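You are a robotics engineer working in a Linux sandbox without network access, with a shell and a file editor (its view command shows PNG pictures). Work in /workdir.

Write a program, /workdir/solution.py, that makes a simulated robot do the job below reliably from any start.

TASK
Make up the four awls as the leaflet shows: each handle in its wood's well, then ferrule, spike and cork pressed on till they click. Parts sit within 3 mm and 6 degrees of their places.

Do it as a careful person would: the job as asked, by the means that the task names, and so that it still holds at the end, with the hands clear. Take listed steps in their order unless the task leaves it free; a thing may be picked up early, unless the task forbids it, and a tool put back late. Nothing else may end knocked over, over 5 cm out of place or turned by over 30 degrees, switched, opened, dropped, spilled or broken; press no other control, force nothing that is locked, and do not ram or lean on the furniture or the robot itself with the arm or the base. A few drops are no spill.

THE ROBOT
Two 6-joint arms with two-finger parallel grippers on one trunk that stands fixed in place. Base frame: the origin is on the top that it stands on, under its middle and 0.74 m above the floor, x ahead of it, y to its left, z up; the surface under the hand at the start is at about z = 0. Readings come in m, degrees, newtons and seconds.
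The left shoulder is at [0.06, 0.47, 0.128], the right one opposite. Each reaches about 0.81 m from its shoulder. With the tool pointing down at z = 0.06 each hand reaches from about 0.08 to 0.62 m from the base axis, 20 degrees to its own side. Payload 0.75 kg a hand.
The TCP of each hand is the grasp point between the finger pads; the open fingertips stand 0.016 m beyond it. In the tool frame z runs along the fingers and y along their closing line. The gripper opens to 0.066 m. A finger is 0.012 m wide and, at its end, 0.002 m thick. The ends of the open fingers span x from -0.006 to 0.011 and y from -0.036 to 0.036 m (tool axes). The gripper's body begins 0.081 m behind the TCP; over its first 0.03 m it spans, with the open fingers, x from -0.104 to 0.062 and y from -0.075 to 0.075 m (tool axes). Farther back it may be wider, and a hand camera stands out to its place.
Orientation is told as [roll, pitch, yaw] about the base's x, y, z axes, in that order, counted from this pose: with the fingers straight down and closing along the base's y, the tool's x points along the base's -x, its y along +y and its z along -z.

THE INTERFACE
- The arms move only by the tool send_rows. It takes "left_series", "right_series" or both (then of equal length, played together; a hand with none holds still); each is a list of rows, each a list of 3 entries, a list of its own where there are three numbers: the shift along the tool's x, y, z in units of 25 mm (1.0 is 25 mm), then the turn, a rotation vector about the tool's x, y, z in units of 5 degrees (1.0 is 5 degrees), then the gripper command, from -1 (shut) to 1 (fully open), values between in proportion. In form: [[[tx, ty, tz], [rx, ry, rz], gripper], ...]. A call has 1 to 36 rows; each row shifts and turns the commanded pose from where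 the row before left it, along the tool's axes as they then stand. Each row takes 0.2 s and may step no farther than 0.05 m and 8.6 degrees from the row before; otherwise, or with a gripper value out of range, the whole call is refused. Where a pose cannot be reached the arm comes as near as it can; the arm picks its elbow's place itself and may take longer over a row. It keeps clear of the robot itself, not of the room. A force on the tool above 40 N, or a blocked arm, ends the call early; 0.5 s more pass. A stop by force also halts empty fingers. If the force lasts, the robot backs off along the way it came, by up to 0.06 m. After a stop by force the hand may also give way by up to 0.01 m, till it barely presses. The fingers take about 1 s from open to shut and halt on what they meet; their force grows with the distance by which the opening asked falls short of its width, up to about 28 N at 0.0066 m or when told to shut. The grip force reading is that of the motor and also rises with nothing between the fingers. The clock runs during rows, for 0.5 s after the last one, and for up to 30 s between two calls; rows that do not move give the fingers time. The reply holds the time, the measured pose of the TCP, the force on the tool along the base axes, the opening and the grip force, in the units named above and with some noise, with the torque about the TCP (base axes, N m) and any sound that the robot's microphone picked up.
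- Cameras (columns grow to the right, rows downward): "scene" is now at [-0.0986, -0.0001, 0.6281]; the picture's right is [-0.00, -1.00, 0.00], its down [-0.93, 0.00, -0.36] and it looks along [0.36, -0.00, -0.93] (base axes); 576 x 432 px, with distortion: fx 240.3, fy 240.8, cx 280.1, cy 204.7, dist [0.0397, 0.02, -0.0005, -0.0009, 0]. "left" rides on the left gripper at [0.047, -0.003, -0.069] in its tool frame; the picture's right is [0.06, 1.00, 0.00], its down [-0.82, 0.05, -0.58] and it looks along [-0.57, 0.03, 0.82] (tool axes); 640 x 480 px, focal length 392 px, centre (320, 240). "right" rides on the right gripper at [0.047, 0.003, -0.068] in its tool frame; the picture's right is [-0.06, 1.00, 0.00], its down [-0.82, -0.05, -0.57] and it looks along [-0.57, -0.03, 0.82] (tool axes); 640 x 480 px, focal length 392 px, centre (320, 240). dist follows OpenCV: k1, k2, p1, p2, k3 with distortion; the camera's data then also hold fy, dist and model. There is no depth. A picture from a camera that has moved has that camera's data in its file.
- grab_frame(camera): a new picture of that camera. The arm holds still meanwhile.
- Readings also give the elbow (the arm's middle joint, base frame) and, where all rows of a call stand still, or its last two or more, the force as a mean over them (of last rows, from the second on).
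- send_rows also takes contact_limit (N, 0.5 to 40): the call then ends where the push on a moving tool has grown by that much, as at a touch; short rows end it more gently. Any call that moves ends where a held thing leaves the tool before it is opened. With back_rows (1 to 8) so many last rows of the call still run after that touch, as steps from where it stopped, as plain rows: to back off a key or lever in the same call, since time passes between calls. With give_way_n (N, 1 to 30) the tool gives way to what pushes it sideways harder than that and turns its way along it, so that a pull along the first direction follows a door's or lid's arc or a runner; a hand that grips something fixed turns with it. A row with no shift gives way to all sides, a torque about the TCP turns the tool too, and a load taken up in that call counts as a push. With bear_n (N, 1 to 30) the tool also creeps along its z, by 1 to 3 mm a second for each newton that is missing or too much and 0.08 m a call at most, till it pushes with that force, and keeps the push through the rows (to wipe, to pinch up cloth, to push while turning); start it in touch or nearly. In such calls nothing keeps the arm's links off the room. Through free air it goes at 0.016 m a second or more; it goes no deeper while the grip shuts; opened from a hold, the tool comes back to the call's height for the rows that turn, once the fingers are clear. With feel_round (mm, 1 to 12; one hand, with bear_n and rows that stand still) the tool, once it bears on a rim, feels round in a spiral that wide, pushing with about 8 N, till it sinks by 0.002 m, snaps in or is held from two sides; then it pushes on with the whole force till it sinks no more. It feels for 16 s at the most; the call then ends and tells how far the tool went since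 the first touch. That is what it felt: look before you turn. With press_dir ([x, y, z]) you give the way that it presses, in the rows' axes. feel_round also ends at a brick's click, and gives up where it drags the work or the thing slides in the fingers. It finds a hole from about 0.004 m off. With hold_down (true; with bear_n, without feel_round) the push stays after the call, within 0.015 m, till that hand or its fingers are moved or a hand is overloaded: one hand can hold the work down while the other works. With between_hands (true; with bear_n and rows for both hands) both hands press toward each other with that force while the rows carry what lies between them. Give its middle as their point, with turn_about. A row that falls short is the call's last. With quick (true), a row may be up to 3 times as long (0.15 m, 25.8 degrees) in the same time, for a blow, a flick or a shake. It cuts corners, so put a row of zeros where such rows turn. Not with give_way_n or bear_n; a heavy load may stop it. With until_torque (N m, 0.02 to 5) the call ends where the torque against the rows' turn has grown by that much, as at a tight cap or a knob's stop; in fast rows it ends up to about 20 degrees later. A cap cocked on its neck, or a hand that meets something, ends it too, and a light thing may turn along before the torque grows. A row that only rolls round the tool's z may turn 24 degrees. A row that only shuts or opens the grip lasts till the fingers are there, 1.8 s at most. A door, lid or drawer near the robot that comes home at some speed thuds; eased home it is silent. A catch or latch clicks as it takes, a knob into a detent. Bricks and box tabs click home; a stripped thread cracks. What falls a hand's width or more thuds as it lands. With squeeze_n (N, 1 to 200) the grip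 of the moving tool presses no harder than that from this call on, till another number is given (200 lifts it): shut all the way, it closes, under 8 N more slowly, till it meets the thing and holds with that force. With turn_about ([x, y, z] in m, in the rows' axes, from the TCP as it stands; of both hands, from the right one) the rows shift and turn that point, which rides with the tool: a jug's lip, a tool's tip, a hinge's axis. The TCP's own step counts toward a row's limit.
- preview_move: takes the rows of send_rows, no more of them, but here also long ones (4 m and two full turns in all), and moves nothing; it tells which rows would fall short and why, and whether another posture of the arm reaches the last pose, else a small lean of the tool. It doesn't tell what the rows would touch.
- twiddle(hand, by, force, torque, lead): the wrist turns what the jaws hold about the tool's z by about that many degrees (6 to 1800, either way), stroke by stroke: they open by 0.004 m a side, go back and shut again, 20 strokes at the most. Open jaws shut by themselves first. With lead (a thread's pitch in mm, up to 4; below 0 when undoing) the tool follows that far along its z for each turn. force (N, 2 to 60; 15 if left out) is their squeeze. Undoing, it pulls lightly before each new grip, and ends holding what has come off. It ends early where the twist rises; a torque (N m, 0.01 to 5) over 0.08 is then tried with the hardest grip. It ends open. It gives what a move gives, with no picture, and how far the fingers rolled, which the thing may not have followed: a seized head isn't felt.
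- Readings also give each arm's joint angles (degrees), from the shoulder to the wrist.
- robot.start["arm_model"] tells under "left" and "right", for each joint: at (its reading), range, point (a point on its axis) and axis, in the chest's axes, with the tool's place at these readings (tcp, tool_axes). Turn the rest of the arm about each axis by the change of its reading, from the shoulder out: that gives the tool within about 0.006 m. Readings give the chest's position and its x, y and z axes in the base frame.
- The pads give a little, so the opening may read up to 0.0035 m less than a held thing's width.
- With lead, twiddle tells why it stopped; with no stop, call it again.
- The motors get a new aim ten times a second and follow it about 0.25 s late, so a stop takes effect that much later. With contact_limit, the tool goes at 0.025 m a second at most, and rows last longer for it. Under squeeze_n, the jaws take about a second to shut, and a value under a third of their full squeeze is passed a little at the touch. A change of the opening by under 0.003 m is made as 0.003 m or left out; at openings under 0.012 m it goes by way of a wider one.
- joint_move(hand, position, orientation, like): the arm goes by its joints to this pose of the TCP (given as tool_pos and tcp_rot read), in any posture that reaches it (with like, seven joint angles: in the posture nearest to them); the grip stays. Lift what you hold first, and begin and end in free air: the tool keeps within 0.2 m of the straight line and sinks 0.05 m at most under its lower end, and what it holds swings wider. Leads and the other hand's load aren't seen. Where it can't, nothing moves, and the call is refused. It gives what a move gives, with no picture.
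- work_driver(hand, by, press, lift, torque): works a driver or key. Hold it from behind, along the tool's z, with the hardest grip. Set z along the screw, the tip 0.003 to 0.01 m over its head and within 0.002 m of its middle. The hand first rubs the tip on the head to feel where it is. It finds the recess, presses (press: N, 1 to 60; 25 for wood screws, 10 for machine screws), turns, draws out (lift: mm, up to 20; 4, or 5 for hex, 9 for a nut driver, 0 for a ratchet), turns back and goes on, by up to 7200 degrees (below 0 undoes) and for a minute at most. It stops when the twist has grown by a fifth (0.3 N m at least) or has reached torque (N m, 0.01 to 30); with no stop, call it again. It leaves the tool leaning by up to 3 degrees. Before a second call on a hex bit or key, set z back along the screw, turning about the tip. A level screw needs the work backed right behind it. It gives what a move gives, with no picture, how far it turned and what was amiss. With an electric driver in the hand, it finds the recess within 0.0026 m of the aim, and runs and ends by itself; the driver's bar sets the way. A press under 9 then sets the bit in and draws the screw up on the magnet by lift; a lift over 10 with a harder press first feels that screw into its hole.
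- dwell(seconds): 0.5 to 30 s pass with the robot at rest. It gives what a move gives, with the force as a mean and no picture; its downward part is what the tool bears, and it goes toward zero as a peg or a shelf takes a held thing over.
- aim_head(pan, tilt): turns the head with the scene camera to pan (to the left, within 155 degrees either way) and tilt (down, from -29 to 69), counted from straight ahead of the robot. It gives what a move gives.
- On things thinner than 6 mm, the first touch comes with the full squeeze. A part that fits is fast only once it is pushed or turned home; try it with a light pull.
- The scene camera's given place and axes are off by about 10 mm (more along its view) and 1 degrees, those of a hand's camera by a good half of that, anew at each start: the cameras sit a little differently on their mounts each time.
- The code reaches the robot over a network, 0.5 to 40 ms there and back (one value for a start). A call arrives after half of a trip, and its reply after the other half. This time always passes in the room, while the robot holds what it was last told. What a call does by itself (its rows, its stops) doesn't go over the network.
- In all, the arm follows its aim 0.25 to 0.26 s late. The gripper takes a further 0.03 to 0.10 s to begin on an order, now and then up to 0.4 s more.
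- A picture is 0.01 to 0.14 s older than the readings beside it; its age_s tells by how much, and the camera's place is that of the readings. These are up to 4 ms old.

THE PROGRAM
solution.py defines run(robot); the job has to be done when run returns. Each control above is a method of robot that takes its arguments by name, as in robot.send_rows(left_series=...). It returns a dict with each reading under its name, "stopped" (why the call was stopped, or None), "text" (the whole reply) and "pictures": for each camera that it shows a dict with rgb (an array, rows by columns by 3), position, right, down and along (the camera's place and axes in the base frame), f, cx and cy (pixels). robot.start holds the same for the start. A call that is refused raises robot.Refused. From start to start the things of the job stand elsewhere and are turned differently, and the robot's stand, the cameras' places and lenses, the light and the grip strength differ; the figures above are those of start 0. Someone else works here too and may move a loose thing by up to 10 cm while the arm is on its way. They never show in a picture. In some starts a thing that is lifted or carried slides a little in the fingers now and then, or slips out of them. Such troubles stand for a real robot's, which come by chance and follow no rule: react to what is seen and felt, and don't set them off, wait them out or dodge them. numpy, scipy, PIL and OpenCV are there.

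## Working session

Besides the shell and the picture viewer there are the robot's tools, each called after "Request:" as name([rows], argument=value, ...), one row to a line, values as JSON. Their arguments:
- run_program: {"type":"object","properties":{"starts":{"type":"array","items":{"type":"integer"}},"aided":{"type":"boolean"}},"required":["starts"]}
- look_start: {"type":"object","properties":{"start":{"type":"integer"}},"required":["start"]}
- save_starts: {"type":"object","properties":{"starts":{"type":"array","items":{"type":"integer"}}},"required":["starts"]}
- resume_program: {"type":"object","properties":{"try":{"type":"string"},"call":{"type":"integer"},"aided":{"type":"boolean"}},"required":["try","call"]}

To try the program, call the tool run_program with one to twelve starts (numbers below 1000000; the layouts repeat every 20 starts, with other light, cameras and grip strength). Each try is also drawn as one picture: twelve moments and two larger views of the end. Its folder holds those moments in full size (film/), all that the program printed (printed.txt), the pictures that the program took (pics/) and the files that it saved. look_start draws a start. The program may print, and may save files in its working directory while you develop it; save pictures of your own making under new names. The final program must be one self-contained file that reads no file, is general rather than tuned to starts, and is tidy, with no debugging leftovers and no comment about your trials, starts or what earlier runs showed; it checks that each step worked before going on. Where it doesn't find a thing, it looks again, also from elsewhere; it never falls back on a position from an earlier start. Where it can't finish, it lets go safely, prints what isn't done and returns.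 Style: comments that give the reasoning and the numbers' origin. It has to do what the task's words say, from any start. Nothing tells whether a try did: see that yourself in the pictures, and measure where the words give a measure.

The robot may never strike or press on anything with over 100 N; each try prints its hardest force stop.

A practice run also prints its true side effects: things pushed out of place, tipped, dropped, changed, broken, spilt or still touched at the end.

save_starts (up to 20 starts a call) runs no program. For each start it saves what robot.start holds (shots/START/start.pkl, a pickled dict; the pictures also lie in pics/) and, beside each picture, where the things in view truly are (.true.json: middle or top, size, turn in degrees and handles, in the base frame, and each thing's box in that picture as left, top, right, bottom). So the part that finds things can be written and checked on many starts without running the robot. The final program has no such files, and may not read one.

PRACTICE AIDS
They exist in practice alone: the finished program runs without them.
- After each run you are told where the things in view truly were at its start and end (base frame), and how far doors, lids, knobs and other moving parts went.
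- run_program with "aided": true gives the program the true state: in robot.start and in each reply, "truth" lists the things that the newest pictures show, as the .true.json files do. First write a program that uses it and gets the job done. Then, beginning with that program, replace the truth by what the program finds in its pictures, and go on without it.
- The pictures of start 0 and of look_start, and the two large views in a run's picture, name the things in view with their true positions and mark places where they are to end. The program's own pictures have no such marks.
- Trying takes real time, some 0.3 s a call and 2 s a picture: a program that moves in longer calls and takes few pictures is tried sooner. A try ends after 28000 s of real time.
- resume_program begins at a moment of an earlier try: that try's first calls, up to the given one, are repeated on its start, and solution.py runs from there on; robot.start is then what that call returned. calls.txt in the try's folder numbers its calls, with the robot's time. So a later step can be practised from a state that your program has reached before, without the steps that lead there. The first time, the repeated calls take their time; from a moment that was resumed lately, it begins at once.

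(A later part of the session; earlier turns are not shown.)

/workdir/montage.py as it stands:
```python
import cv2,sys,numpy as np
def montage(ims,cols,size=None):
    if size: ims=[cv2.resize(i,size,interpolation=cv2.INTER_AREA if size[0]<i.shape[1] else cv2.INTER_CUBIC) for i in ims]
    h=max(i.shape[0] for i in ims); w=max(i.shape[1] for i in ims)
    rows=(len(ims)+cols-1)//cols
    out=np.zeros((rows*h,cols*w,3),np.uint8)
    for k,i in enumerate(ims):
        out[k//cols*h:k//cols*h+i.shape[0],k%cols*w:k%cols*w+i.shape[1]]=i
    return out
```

View /workdir/v/m0.png

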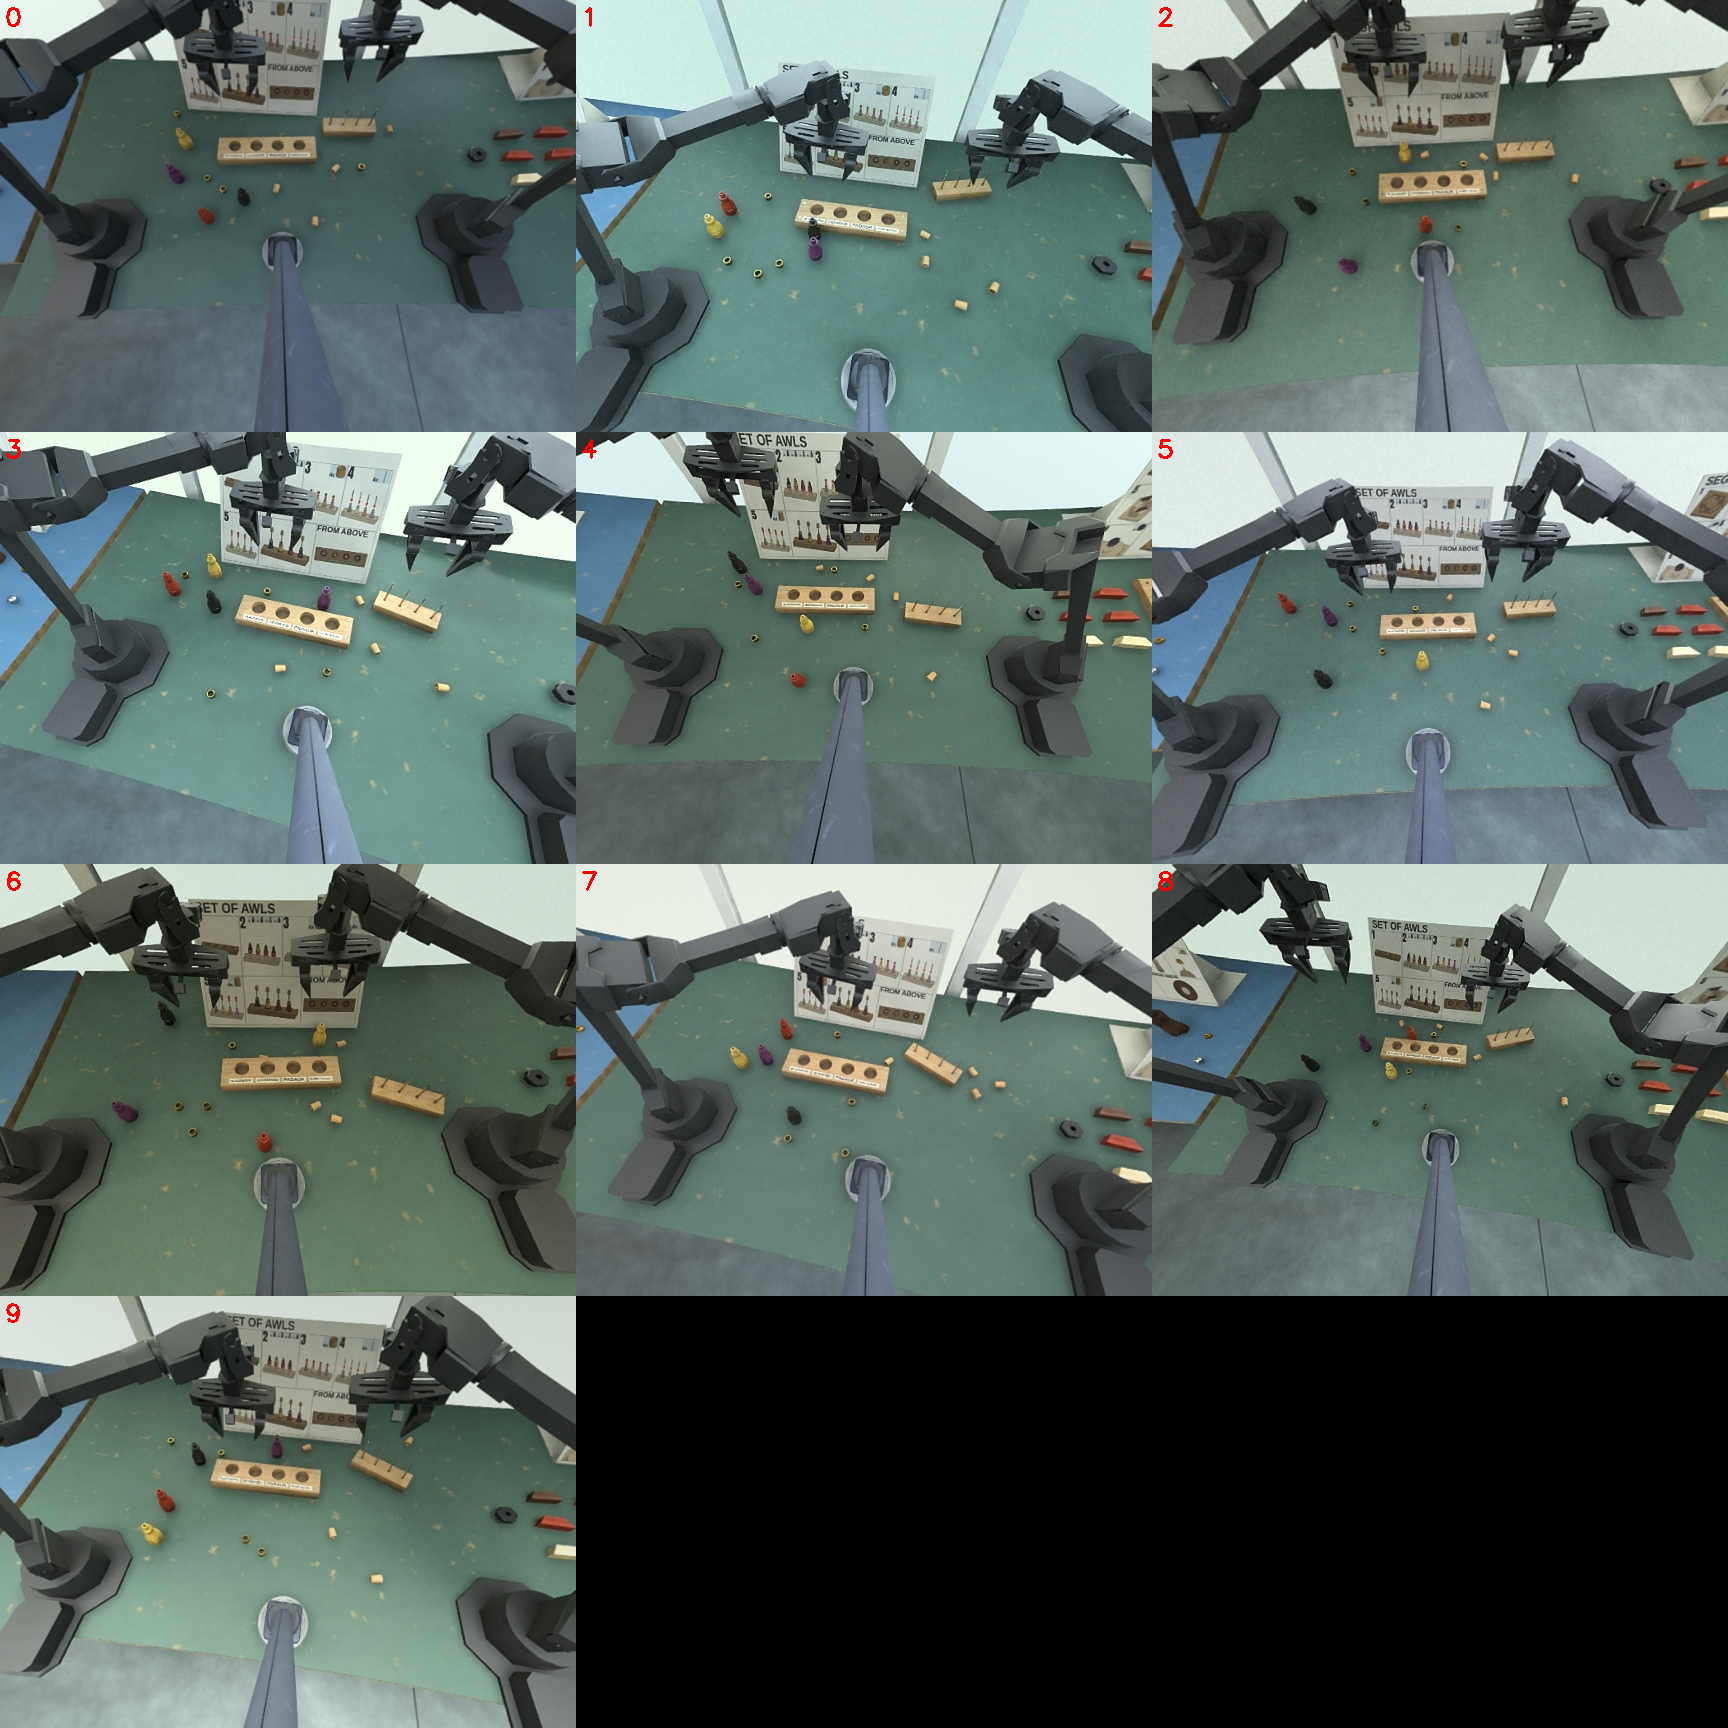

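View /workdir/v/m1.png

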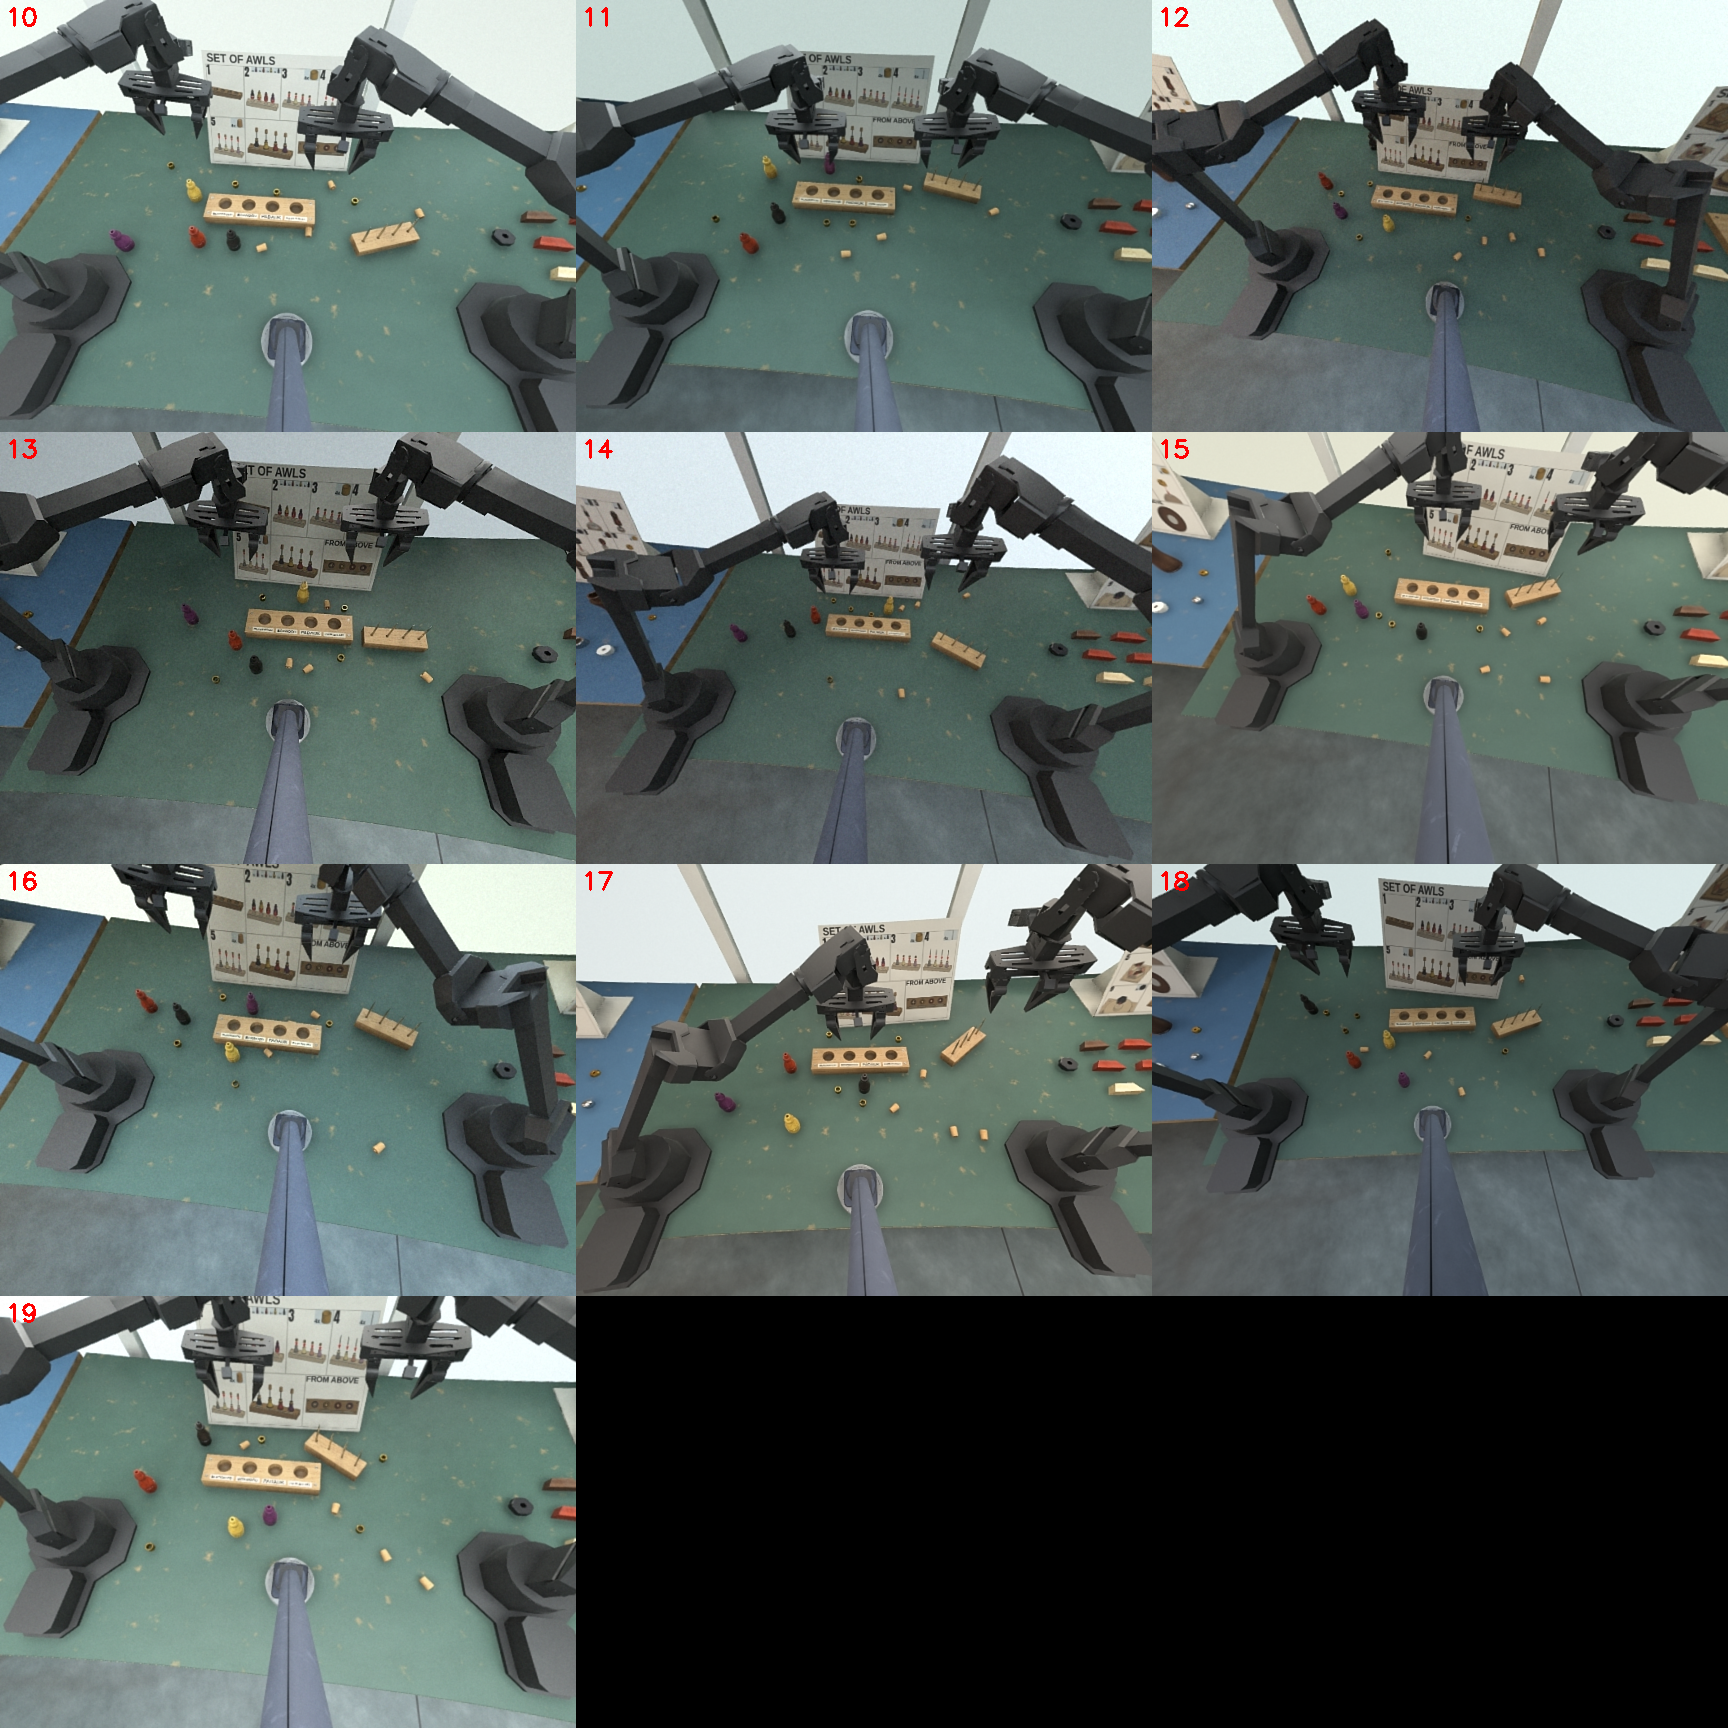

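```bash
cd /workdir; cat > base.py <<'E'
import time, os
import numpy as np, cv2
from scipy.spatial.transform import Rotation as Rot
np.set_printoptions(precision=4, suppress=True, linewidth=160)
R0 = np.diag([-1.0, 1.0, -1.0])
def rpy(r, p, y): return Rot.from_euler('xyz', [r, p, y], degrees=True).as_matrix() @ R0
class Arm:
    def __init__(s, robot, side):
        s.r = robot; s.side = side; s.read(robot.start); s.cp, s.cR = s.p.copy(), s.R.copy(); s.g = 1.0
    def read(s, rep):
        s.rep = rep; s.p = np.array(rep[s.side + '_tool_pos']); s.R = rpy(*rep[s.side + '_tcp_rot'])
    def rows(s, p, R, step=0.03, rstep=7, n=1):
        rv = Rot.from_matrix(s.cR.T @ R).as_rotvec(degrees=True)
        n = max(n, int(np.ceil(np.linalg.norm(p - s.cp) / step)), int(np.ceil(np.linalg.norm(rv) / rstep)))
        d = (p - s.cp) / n; Rc = s.cR; out = []
        for i in range(n):
            out.append([list(Rc.T @ d / 0.025), list(rv / n / 5), s.g])
            Rc = Rc @ Rot.from_rotvec(rv / n, degrees=True).as_matrix()
        return out
    def move(s, p, R=None, hold=0, step=0.03, n=1, **kw):
        p = np.array(p, float); R = s.cR if R is None else R
        rows = s.rows(p, R, step=step, n=n) + [[[0, 0, 0], [0, 0, 0], s.g]] * hold
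        for i in range(0, len(rows), 36):
            s.read(s.r.send_rows(**{s.side + '_series': rows[i:i + 36]}, **kw))
        s.cp, s.cR = p, R
        return s.rep
    def show(s, tag=''):
        e = Rot.from_matrix(s.R @ s.cR.T).as_rotvec(degrees=True)
        print(tag, 't', s.rep['t'], 'cmd', s.cp, 'err mm', np.round((s.p - s.cp) * 1000, 1), 'rot', np.round(e, 1), 'F', s.rep[s.side + '_force'], 'open', s.rep[s.side+'_opening'], s.rep['stopped'], list(s.rep.get('pictures', {})))
E
cat base.py > solution.py; cat >> solution.py <<'E'
def run(robot):
    print(os.getcwd(), [a for a in dir(robot) if not a.startswith('_')])
    L, R = Arm(robot, 'left'), Arm(robot, 'right')
    t0=time.time()
    for i in range(3):
        L.move(L.cp, hold=1); L.show('still'); print(time.time()-t0)
    print(L.rep['text'])
    print({k:v for k,v in L.rep.items() if k not in('text','pictures')})
    R.move([0.25,-0.3,0.25]); R.show()
    L.move([0.25,0.14,0.25], rpy(0,-25,0)); L.show()
    r=robot.grab_frame(camera='left'); print(r.keys(), r['text']); print(time.time()-t0)
    L.move([0.33,0.16,0.2], rpy(0,-30,0)); L.show()
    robot.grab_frame(camera='left')
    L.move([0.33,0.0,0.2], rpy(0,-30,0)); L.show()
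    robot.grab_frame(camera='left')
    L.move([0.33,0.0,0.12], rpy(0,-25,0)); L.show()
    robot.grab_frame(camera='left')
    L.move([0.33,0.14,0.12], rpy(0,-25,0)); L.show()
    robot.grab_frame(camera='left')
    L.move([0.25,0.05,0.15], rpy(0,0,0)); L.show()
    robot.grab_frame(camera='left')
    L.move([0.15,0.11,0.11], rpy(0,0,0)); L.show()
    robot.grab_frame(camera='left')
    L.move([0.21,0.2,0.11], rpy(0,0,0)); L.show()
    L.move([0.215,0.214,0.035], rpy(0,0,0)); L.show()
    robot.grab_frame(camera='left')
    R.move([0.25,-0.162,0.1], rpy(0,0,0)); R.show()
    R.move([0.25,-0.162,0.04], rpy(0,0,-45)); R.show()
    robot.grab_frame(camera='right')
    R.move([0.25,-0.162,0.04], rpy(0,0,45)); R.show()
    robot.grab_frame(camera='right')
    R.move([0.25,-0.162,0.04], rpy(0,0,135)); R.show()
    robot.grab_frame(camera='right')
    R.move([0.25,-0.162,0.14], rpy(0,0,0)); R.show()
    R.move([0.36,-0.214,0.13], rpy(0,-15,0)); R.show()
    robot.grab_frame(camera='right')
    L.move([0.21,0.2,0.2]); 
    for d in [1,1,1,1,1,1,-1,-1,-1,-1,-1,-1,-1,-1]:
        L.move(L.cp+[d*0.001,0,0]); L.show('x')
    for d in [1,1,1,1,1,1,-1,-1,-1,-1,-1,-1,-1,-1]:
        L.move(L.cp+[0,0,d*0.001]); L.show('z')
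    print(time.time()-t0)
E
```

```text
(no output)
```

Request:
run_program(starts=[0], aided=true)

```text
start 0: the program ran to its end; ended at 57 s after 60 calls; force stops 0; side effects: none; picture: runs/003_start0/film.png
truly, at the start (base frame, m): blackwood handle middle [0.153, 0.104, 0.04], turned 146.0 degrees; boxwood handle middle [0.339, 0.286, 0.04], turned 69.0 degrees; padauk handle middle [0.1, 0.201, 0.04], turned -155.0 degrees; purpleheart handle middle [0.224, 0.299, 0.04], turned 80.0 degrees; brass ferrule middle [0.456, 0.331, 0.007], turned -29.0 degrees; steel spike middle [0.394, -0.154, 0.052], turned 87.0 degrees; cork guard middle [0.25, -0.162, 0.008], turned -45.0 degrees; brass ferrule middle [0.187, 0.167, 0.007], turned -120.0 degrees; steel spike middle [0.392, -0.194, 0.052], turned 87.0 degrees; cork guard middle [0.385, -0.344, 0.008], turned 2.0 degrees; brass ferrule middle [0.223, 0.214, 0.007], turned -41.0 degrees; steel spike middle [0.39, -0.234, 0.052], turned 87.0 degrees; cork guard middle [0.088, -0.091, 0.008], turned -7.0 degrees; brass ferrule middle [0.253, -0.239, 0.007], turned 32.0 degrees; steel spike middle [0.389, -0.274, 0.052], turned 87.0 degrees; cork guard middle [0.187, 0.014, 0.008], turned 167.0 degrees
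truly, at the end (base frame, m): blackwood handle middle [0.153, 0.104, 0.04], turned 146.0 degrees; boxwood handle middle [0.339, 0.286, 0.04], turned 69.0 degrees; padauk handle middle [0.1, 0.201, 0.04], turned -155.0 degrees; purpleheart handle middle [0.224, 0.299, 0.04], turned 80.0 degrees; steel spike middle [0.394, -0.154, 0.052], turned 87.0 degrees; cork guard middle [0.25, -0.162, 0.008], turned -45.0 degrees; brass ferrule middle [0.187, 0.167, 0.007], turned -120.0 degrees; steel spike middle [0.392, -0.194, 0.052], turned 87.0 degrees; cork guard middle [0.385, -0.344, 0.008], turned 2.0 degrees; brass ferrule middle [0.223, 0.214, 0.007], turned -41.0 degrees; steel spike middle [0.39, -0.234, 0.052], turned 87.0 degrees; cork guard middle [0.088, -0.091, 0.008], turned -7.0 degrees; brass ferrule middle [0.253, -0.239, 0.007], turned 32.0 degrees; steel spike middle [0.389, -0.274, 0.052], turned 87.0 degrees; cork guard middle [0.187, 0.014, 0.008], turned 167.0 degrees; drilled spike block middle [0.391, -0.214, 0.014], turned -93.0 degrees
.3  1.2 -4.3] rot [0.5 0.  0.1] F [0.5, -0.9, -0.6] open 0.066 None []
x t 42.3 cmd [0.214 0.2   0.2  ] err mm [ 1.2  1.1 -4.2] rot [0.5 0.  0.1] F [1.2, -0.9, -0.3] open 0.066 None []
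x t 43.0 cmd [0.213 0.2   0.2  ] err mm [ 1.3  0.7 -3.7] rot [0.5 0.  0.1] F [1.9, -1.3, -1.1] open 0.066 None []
x t 43.8 cmd [0.212 0.2   0.2  ] err mm [ 1.2  0.  -3.7] rot [0.5 0.  0.1] F [1.7, -0.8, -1.3] open 0.066 None []
x t 44.5 cmd [0.211 0.2   0.2  ] err mm [ 1.7 -0.5 -3.5] rot [0.5 0.  0.1] F [1.0, -2.9, -0.3] open 0.066 None []
x t 45.3 cmd [0.21 0.2  0.2 ] err mm [ 2.1 -0.9 -3.8] rot [0.5 0.  0.1] F [0.3, -2.7, -0.7] open 0.066 None []
x t 46.0 cmd [0.209 0.2   0.2  ] err mm [ 1.6 -1.3 -3.5] rot [0.4 0.  0.1] F [2.1, -3.4, 1.3] open 0.066 None []
x t 46.8 cmd [0.208 0.2   0.2  ] err mm [ 2.3 -1.2 -3.1] rot [ 0.4 -0.1  0.1] F [3.1, -5.0, 0.6] open 0.066 None []
z t 47.5 cmd [0.208 0.2   0.201] err mm [ 1.8 -1.4 -4. ] rot [ 0.4 -0.1  0.1] F [2.7, -4.4, 0.4] open 0.066 None []
z t 48.3 cmd [0.208 0.2   0.202] err mm [ 1.6 -1.2 -5. ] rot [0.4 0.  0.1] F [1.3, -2.2, -0.4] open 0.066 None []
z t 49.0 cmd [0.208 0.2   0.203] err mm [ 1.   0.1 -5.8] rot [0.7 0.1 0.1] F [1.6, -1.3, -2.6] open 0.066 None []
z t 49.8 cmd [0.208 0.2   0.204] err mm [ 0.5  1.1 -6. ] rot [ 0.8  0.2 -0. ] F [0.7, -1.1, -2.1] open 0.066 None []
z t 50.5 cmd [0.208 0.2   0.205] err mm [ 0.3  1.5 -6.7] rot [ 0.9  0.3 -0. ] F [0.4, -0.2, -3.0] open 0.066 None []
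z t 51.3 cmd [0.208 0.2   0.206] err mm [ 0.4  1.1 -6. ] rot [ 0.9  0.2 -0. ] F [0.5, 0.6, -2.8] open 0.066 None []
z t 52.0 cmd [0.208 0.2   0.205] err mm [-0.2  0.6 -4.4] rot [0.8 0.2 0.1] F [0.9, -1.9, -1.3] open 0.066 None []
z t 52.8 cmd [0.208 0.2   0.204] err mm [-0.2  0.6 -3.2] rot [0.8 0.2 0.1] F [0.1, -1.2, -0.4] open 0.066 None []
z t 53.5 cmd [0.208 0.2   0.203] err mm [ 0.6 -0.5 -2.3] rot [0.5 0.  0.1] F [2.0, -3.3, 1.9] open 0.066 None []
z t 54.3 cmd [0.208 0.2   0.202] err mm [ 0.8 -1.  -1.4] rot [ 0.3 -0.1  0.1] F [1.5, -2.6, 1.7] open 0.066 None []
z t 55.0 cmd [0.208 0.2   0.201] err mm [ 0.8 -1.6 -0.6] rot [ 0.2 -0.2  0.1] F [2.1, -3.6, 2.0] open 0.066 None []
z t 55.8 cmd [0.208 0.2   0.2  ] err mm [ 1.  -1.5 -0.5] rot [ 0.1 -0.2  0.1] F [1.3, -3.7, 2.2] open 0.066 None []
z t 56.5 cmd [0.208 0.2   0.199] err mm [ 0.9 -1.6 -0.2] rot [ 0.1 -0.2  0.1] F [2.0, -3.7, 2.6] open 0.066 None []
z t 57.3 cmd [0.208 0.2   0.198] err mm [ 0.8 -1.4 -0.1] rot [ 0.  -0.2  0.1] F [1.7, -3.9, 2.3] open 0.066 None []
34.10305452346802
```

```bash
cd /workdir; ls runs/003_start0 runs/003_start0/pics; head -62 runs/003_start0/printed.txt | cut -c1-1500; head -8 runs/003_start0/calls.txt | cut -c1-300
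python -c "
from montage import *
import glob
f=sorted(glob.glob('runs/003_start0/pics/*.png'))
f=[x for x in f if '000_' not in x]
print(f)
ims=[cv2.imread(x) for x in f]
cv2.imwrite('v/a.png',montage([i[::-1,::-1] for i in ims[:6]],3))
cv2.imwrite('v/b.png',montage([i[::-1,::-1] for i in ims[6:12]],3))
"
```

```text
runs/003_start0:
calls.txt
film
film.png
pics
printed.txt
solution.py

runs/003_start0/pics:
000_left.json
000_left.png
000_right.json
000_right.png
000_scene.json
000_scene.png
007_left.json
007_left.png
009_left.json
009_left.png
011_left.json
011_left.png
013_left.json
013_left.png
016_left.json
016_left.png
018_left.json
018_left.png
020_left.json
020_left.png
024_left.json
024_left.png
027_right.json
027_right.png
030_right.json
030_right.png
032_right.json
032_right.png
036_right.json
036_right.png
/workdir/runs/003_start0 ['Refused', 'start']
still t 1.0 cmd [0.3379 0.1073 0.22  ] err mm [0.2 0.1 0.1] rot [-0.  -0.1 -0. ] F [0.6, 1.0, -0.9] open 0.066 None []
0.43715906143188477
still t 1.9 cmd [0.3379 0.1073 0.22  ] err mm [0.2 0.1 0.2] rot [-0.  -0.1 -0. ] F [-0.9, 0.7, -0.6] open 0.066 None []
0.8744049072265625
still t 2.9 cmd [0.3379 0.1073 0.22  ] err mm [0.2 0.1 0.2] rot [-0.  -0.1 -0. ] F [-0.5, 1.0, 0.3] open 0.066 None []
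1.2870419025421143
t: 2.9
left_tool_pos: [0.3381, 0.1074, 0.2202]
left_tcp_rot: [0.7, 0.4, -0.1]
left_force: [-0.5, 1.0, 0.3]
left_mean force: [-0.82, 0.84, -0.67]
left_wrist_torque: [-0.01, 0.02, 0.0]
left_opening: 0.066
left_finger_force: 0.0
left_joint angles: [52.6, 20.7, 0.0, 63.1, -0.1, 97.0, 52.5]
left_elbow: [0.1581, 0.342, 0.3878]
right_tool_pos: [0.3721, -0.1913, 0.2207]
right_tcp_rot: [-0.5, 0.5, 0.0]
right_force: [1.2, 0.9, 1.2]
right_mean force: [0.92, 0.93, 1.28]
right_wrist_torque: [-0.07, 0.03, -0.02]
right_opening: 0.066
right_finger_force: 0.0
right_joint angles: [41.8, 12.1, 0.0, 75.7, 0.0, 92.9, 41.7]
right_elbow: [0.15, -0.3889, 0.4088]
left joints allow a turn about the tool's z of: [220.0, -120.0]
chest position: [-0.0001, -0.0002, 0.1281]
chest axes: [[1.0, 0.0, 0.0], [0.0, 1.0, 0.0], [0.0, 0.0, 1.0]]
head pan, tilt: [-0.1, 68.8]
{'stopped': None, 't': 2.9, 'left_tool_pos': [0.3381, 0.1074, 0.2202], 'left_tcp_rot': [0.7, 0.4, -0.1], 'left_force': [-0.5, 1.0, 0.3], 'left_mean force': [-0.82, 0.84, -0.67], 'left_wrist_torque': [-0.01, 0.02, 0.0], 'left_opening': 0.066, 'left_finger_force': 0.0, 'left_joint angles': [52.6, 20.7, 0.0, 63.1, -0.1, 97.0, 52.5], 'left_elbow': [0.1581, 0.342, 0.3878], 'right_tool_pos': [0.3721, -0.1913, 0.2207], 'right_tcp_rot': [-0.5, 0.5, 0.0], 'right_force': [1.2, 0.9, 1.2], 'right_mean force': [0.92, 0.93, 1.28], 'right_wrist_torque': [-0.07, 0.03, -0.02], 'right_opening': 0.066, 'right_finger_force': 0.0, 'right_joint angles': [41.8, 12.1, 0.0, 75.7, 0.0, 92.9, 41.7], 'right_elbow': [0.15, -0.3889, 0.4088], "left joints allow a turn about the tool's z of": [220.0, -120.0], 'chest position': [-0.0001, -0.0002, 0.1281], 'chest axes': [[1.0, 0.0, 0.0], [0.0, 1.0, 0.0], [0.0, 0.0, 1.0]], 'head pan, tilt': [-0.1, 68.8], 'truth':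 [{'name': 'blackwood handle', 'centre': [0.153, 0.104, 0.04], 'size': [0.034, 0.034, 0.08], 'yaw': 146.0, 'tilt': 0, 'foot_top_z': [0.0, 0.08]}, {'name': 'boxwood handle', 'centre': [0.339, 0.286, 0.04], 'size': [0.034, 0.034, 0.08], 'yaw': 69.0, 'tilt': 0, 'foot_top_z': [0.0, 0.08]}, {'name': 'padauk handle', 'centre': [0.1, 0.201, 0.04], 'size': [0.034, 0.034, 0.08], 'yaw': -155.0, 'tilt': 0, 'foot_top_z': [0.0, 0.08]}, {'name': 'purpleheart handle', 'centre': [0.224, 0.299, 0.04], 'size': [0.034, 0.034, 0.08], 'yaw': 80.0, 'tilt': 0, 'foot_top_z': 
 t 4.6 cmd [ 0.25 -0.3   0.25] err mm [ 4.2  4.2 -1. ] rot [ 0.2 -0.2 -0. ] F [2.1, 2.5, 2.6] open 0.066 None []
 t 6.0 cmd [0.25 0.14 0.25] err mm [-1.3 -3.6 -3.8] rot [0.6 0.4 0.1] F [2.0, -5.0, 3.6] open 0.066 None []
dict_keys(['stopped', 'text', 'taken', 'truth', 'pictures']) taken
3.6783716678619385
 t 7.4 cmd [0.33 0.16 0.2 ] err mm [-2.3 -1.4  8.7] rot [-1.1 -0.5 -0.1] F [0.4, -0.4, 2.5] open 0.066 None []
 t 9.2 cmd [0.33 0.   0.2 ] err mm [-0.7  1.9  3.7] rot [-0.2 -0.3  0.1] F [-2.6, 6.9, -2.8] open 0.066 None []
 t 10.4 cmd [0.33 0.   0.12] err mm [-0.1 -2.2 10. ] rot [-0.5 -0.6 -0.2] F [-0.2, -1.1, 2.0] open 0.066 None []
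 t 12.0 cmd [0.33 0.14 0.12] err mm [-0.8 -3.3 -6.7] rot [0.5 0.4 0.2] F [3.0, -6.3, -0.2] open 0.066 None []
 t 13.6 cmd [0.25 0.05 0.15] err mm [1.4 2.  1.8] rot [ 0.  -0.9  0.1] F [-2.4, 6.0, -2.2] open 0.066 None []
 t 15.2 cmd [0.15 0.11 0.11] err mm [ 4.4 -2.7 -7.4] rot [ 0.9 -0.2  0.1] F [2.0, -5.1, 0.1] open 0.066 None []
 t 16.6 cmd [0.21 0.2  0.11] err mm [-1.  -2.6 -3.6] rot [ 0.6 -0.1  0. ] F [2.3, -4.9, -0.1] open 0.066 None []
 t 17.7 cmd [0.215 0.214 0.035] err mm [ 3.  -5.4  5.8] rot [-0.9 -0.8 -0. ] F [0.4, -1.9, 3.3] open 0.066 None []
 t 19.7 cmd [ 0.25  -0.162  0.1  ] err mm [-1.2 -4.5  6.9] rot [-0.  -0.1 -0.3] F [-1.8, -2.8, -0.7] open 0.066 None []
 t 21.7 cmd [ 0.25  -0.162  0.04 ] err mm [ 1.4 -0.2  6.8] rot [ 0.6 -0.6  0.3] F [1.3, 0.4, 1.9] open 0.066 None []
 t 25.1 cmd [ 0.25  -0.162  0.04 ] err mm [-0.2  0.2  3.9] rot [ 0.3 -0.4 -0.1] F [-0.6, -1.4, 0.9] open 0.066 None []
 t 28.3 cmd [ 0.25  -0.162  0.04 ] err mm [1.2 0.3 2.8] rot [ 0.3 -0.6 -0.3] F [0.2, -0.6, 0.9] open 0.066 None []
 t 33.0 cmd [ 0.25  -0.162  0.14 ] err mm [-1.3 -0.7 -8.5] rot [-1.2  0.3  0.3] F [-1.1, 1.2, -3.7] open 0.066 None []
 t 34.5 cmd [ 0.36  -0.214  0.13 ] err mm [-3.4  0.1 -4. ] rot [-0.3  0.7 -0.3] F [2.9, 2.5, 0.4] open 0.066 None []
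x t 37.0 cmd [0.211 0.2   0.2  ] err mm [ 0.6  0.3 -6.3] rot [0.8 0.2 0.1] F [-0.3, -0.5, -3.2] open 0.066 None []
x t 37.8 cmd [0.212 0.2   0.2  ] err mm [ 0.1  0.4 -6. ] rot [0.8 0.2 0.1] F [-0.6, -0.1, -2.7] open 0.066 None []
x t 38.5 cmd [0.213 0.2   0.2  ] err mm [-0.7  0.1 -5.6] rot [0.8 0.1 0.1] F [0.1, -0.2, -2.5] open 0.066 None []
x t 39.3 cmd [0.214 0.2   0.2  ] err mm [-1.   0.4 -5.5] rot [0.7 0.1 0.1] F [-0.4, -1.7, -1.6] open 0.066 None []
x t 40.0 cmd [0.215 0.2   0.2  ] err mm [-0.9  1.3 -5.2] rot [0.7 0.1 0.1] F [-0.6, -0.8, -3.0] open 0.066 None []
x t 40.8 cmd [0.216 0.2   0.2  ] err mm [-1.1  1.5 -4.9] rot [0.6 0.1 0.1] F [-1.1, 0.3, -2.9] open 0.066 None []
x t 41.5 cmd [0.215 0.2   0.2  ] err mm [ 0.3  1.2 -4.3] rot [0.5 0.  0.1] F [0.5, -0.9, -0.6] open 0.066 None []
x t 42.3 cmd [0.214 0.2   0.2  ] err mm [ 1.2  1.1 -4.2] rot [0.5 0.  0.1] F [1.2, -0.9, -0.3] open 0.066 None []
x t 43.0 cmd [0.213 0.2   0.2  ] err mm [ 1.3  0.7 -3.7] rot [0.5 0.  0.1] F [1.9, -1.3, -1.1] open 0.066 None []
x t 43.8 cmd [0.212 0.2   0.2  ] err mm [ 1.2  0.  -3.7] rot [0.5 0.  0.1] F [1.7, -0.8, -1.3] open 0.066 None []
x t 44.5 cmd [0.211 0.2   0.2  ] err mm [ 1.7 -0.5 -3.5] rot [0.5 0.  0.1] F [1.0, -2.9, -0.3] open 0.066 None []
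x t 45.3 cmd [0.21 0.2  0.2 ] err mm [ 2.1 -0.9 -3.8] rot [0.5 0.  0.1] F [0.3, -2.7, -0.7] open 0.066 None []
x t 46.0 cmd [0.209 0.2   0.2  ] err mm [ 1.6 -1.3 -3.5] rot [0.4 0.  0.1] F [2.1, -3.4, 1.3] open 0.066 None []
1 1.0 s send_rows
2 1.9 s send_rows
3 2.9 s send_rows
4 4.6 s send_rows
5 6.0 s send_rows
6 6.0 s grab_frame
7 7.4 s send_rows
8 7.4 s grab_frame
['runs/003_start0/pics/007_left.png', 'runs/003_start0/pics/009_left.png', 'runs/003_start0/pics/011_left.png', 'runs/003_start0/pics/013_left.png', 'runs/003_start0/pics/016_left.png', 'runs/003_start0/pics/018_left.png', 'runs/003_start0/pics/020_left.png', 'runs/003_start0/pics/024_left.png', 'runs/003_start0/pics/027_right.png', 'runs/003_start0/pics/030_right.png', 'runs/003_start0/pics/032_right.png', 'runs/003_start0/pics/036_right.png']
```

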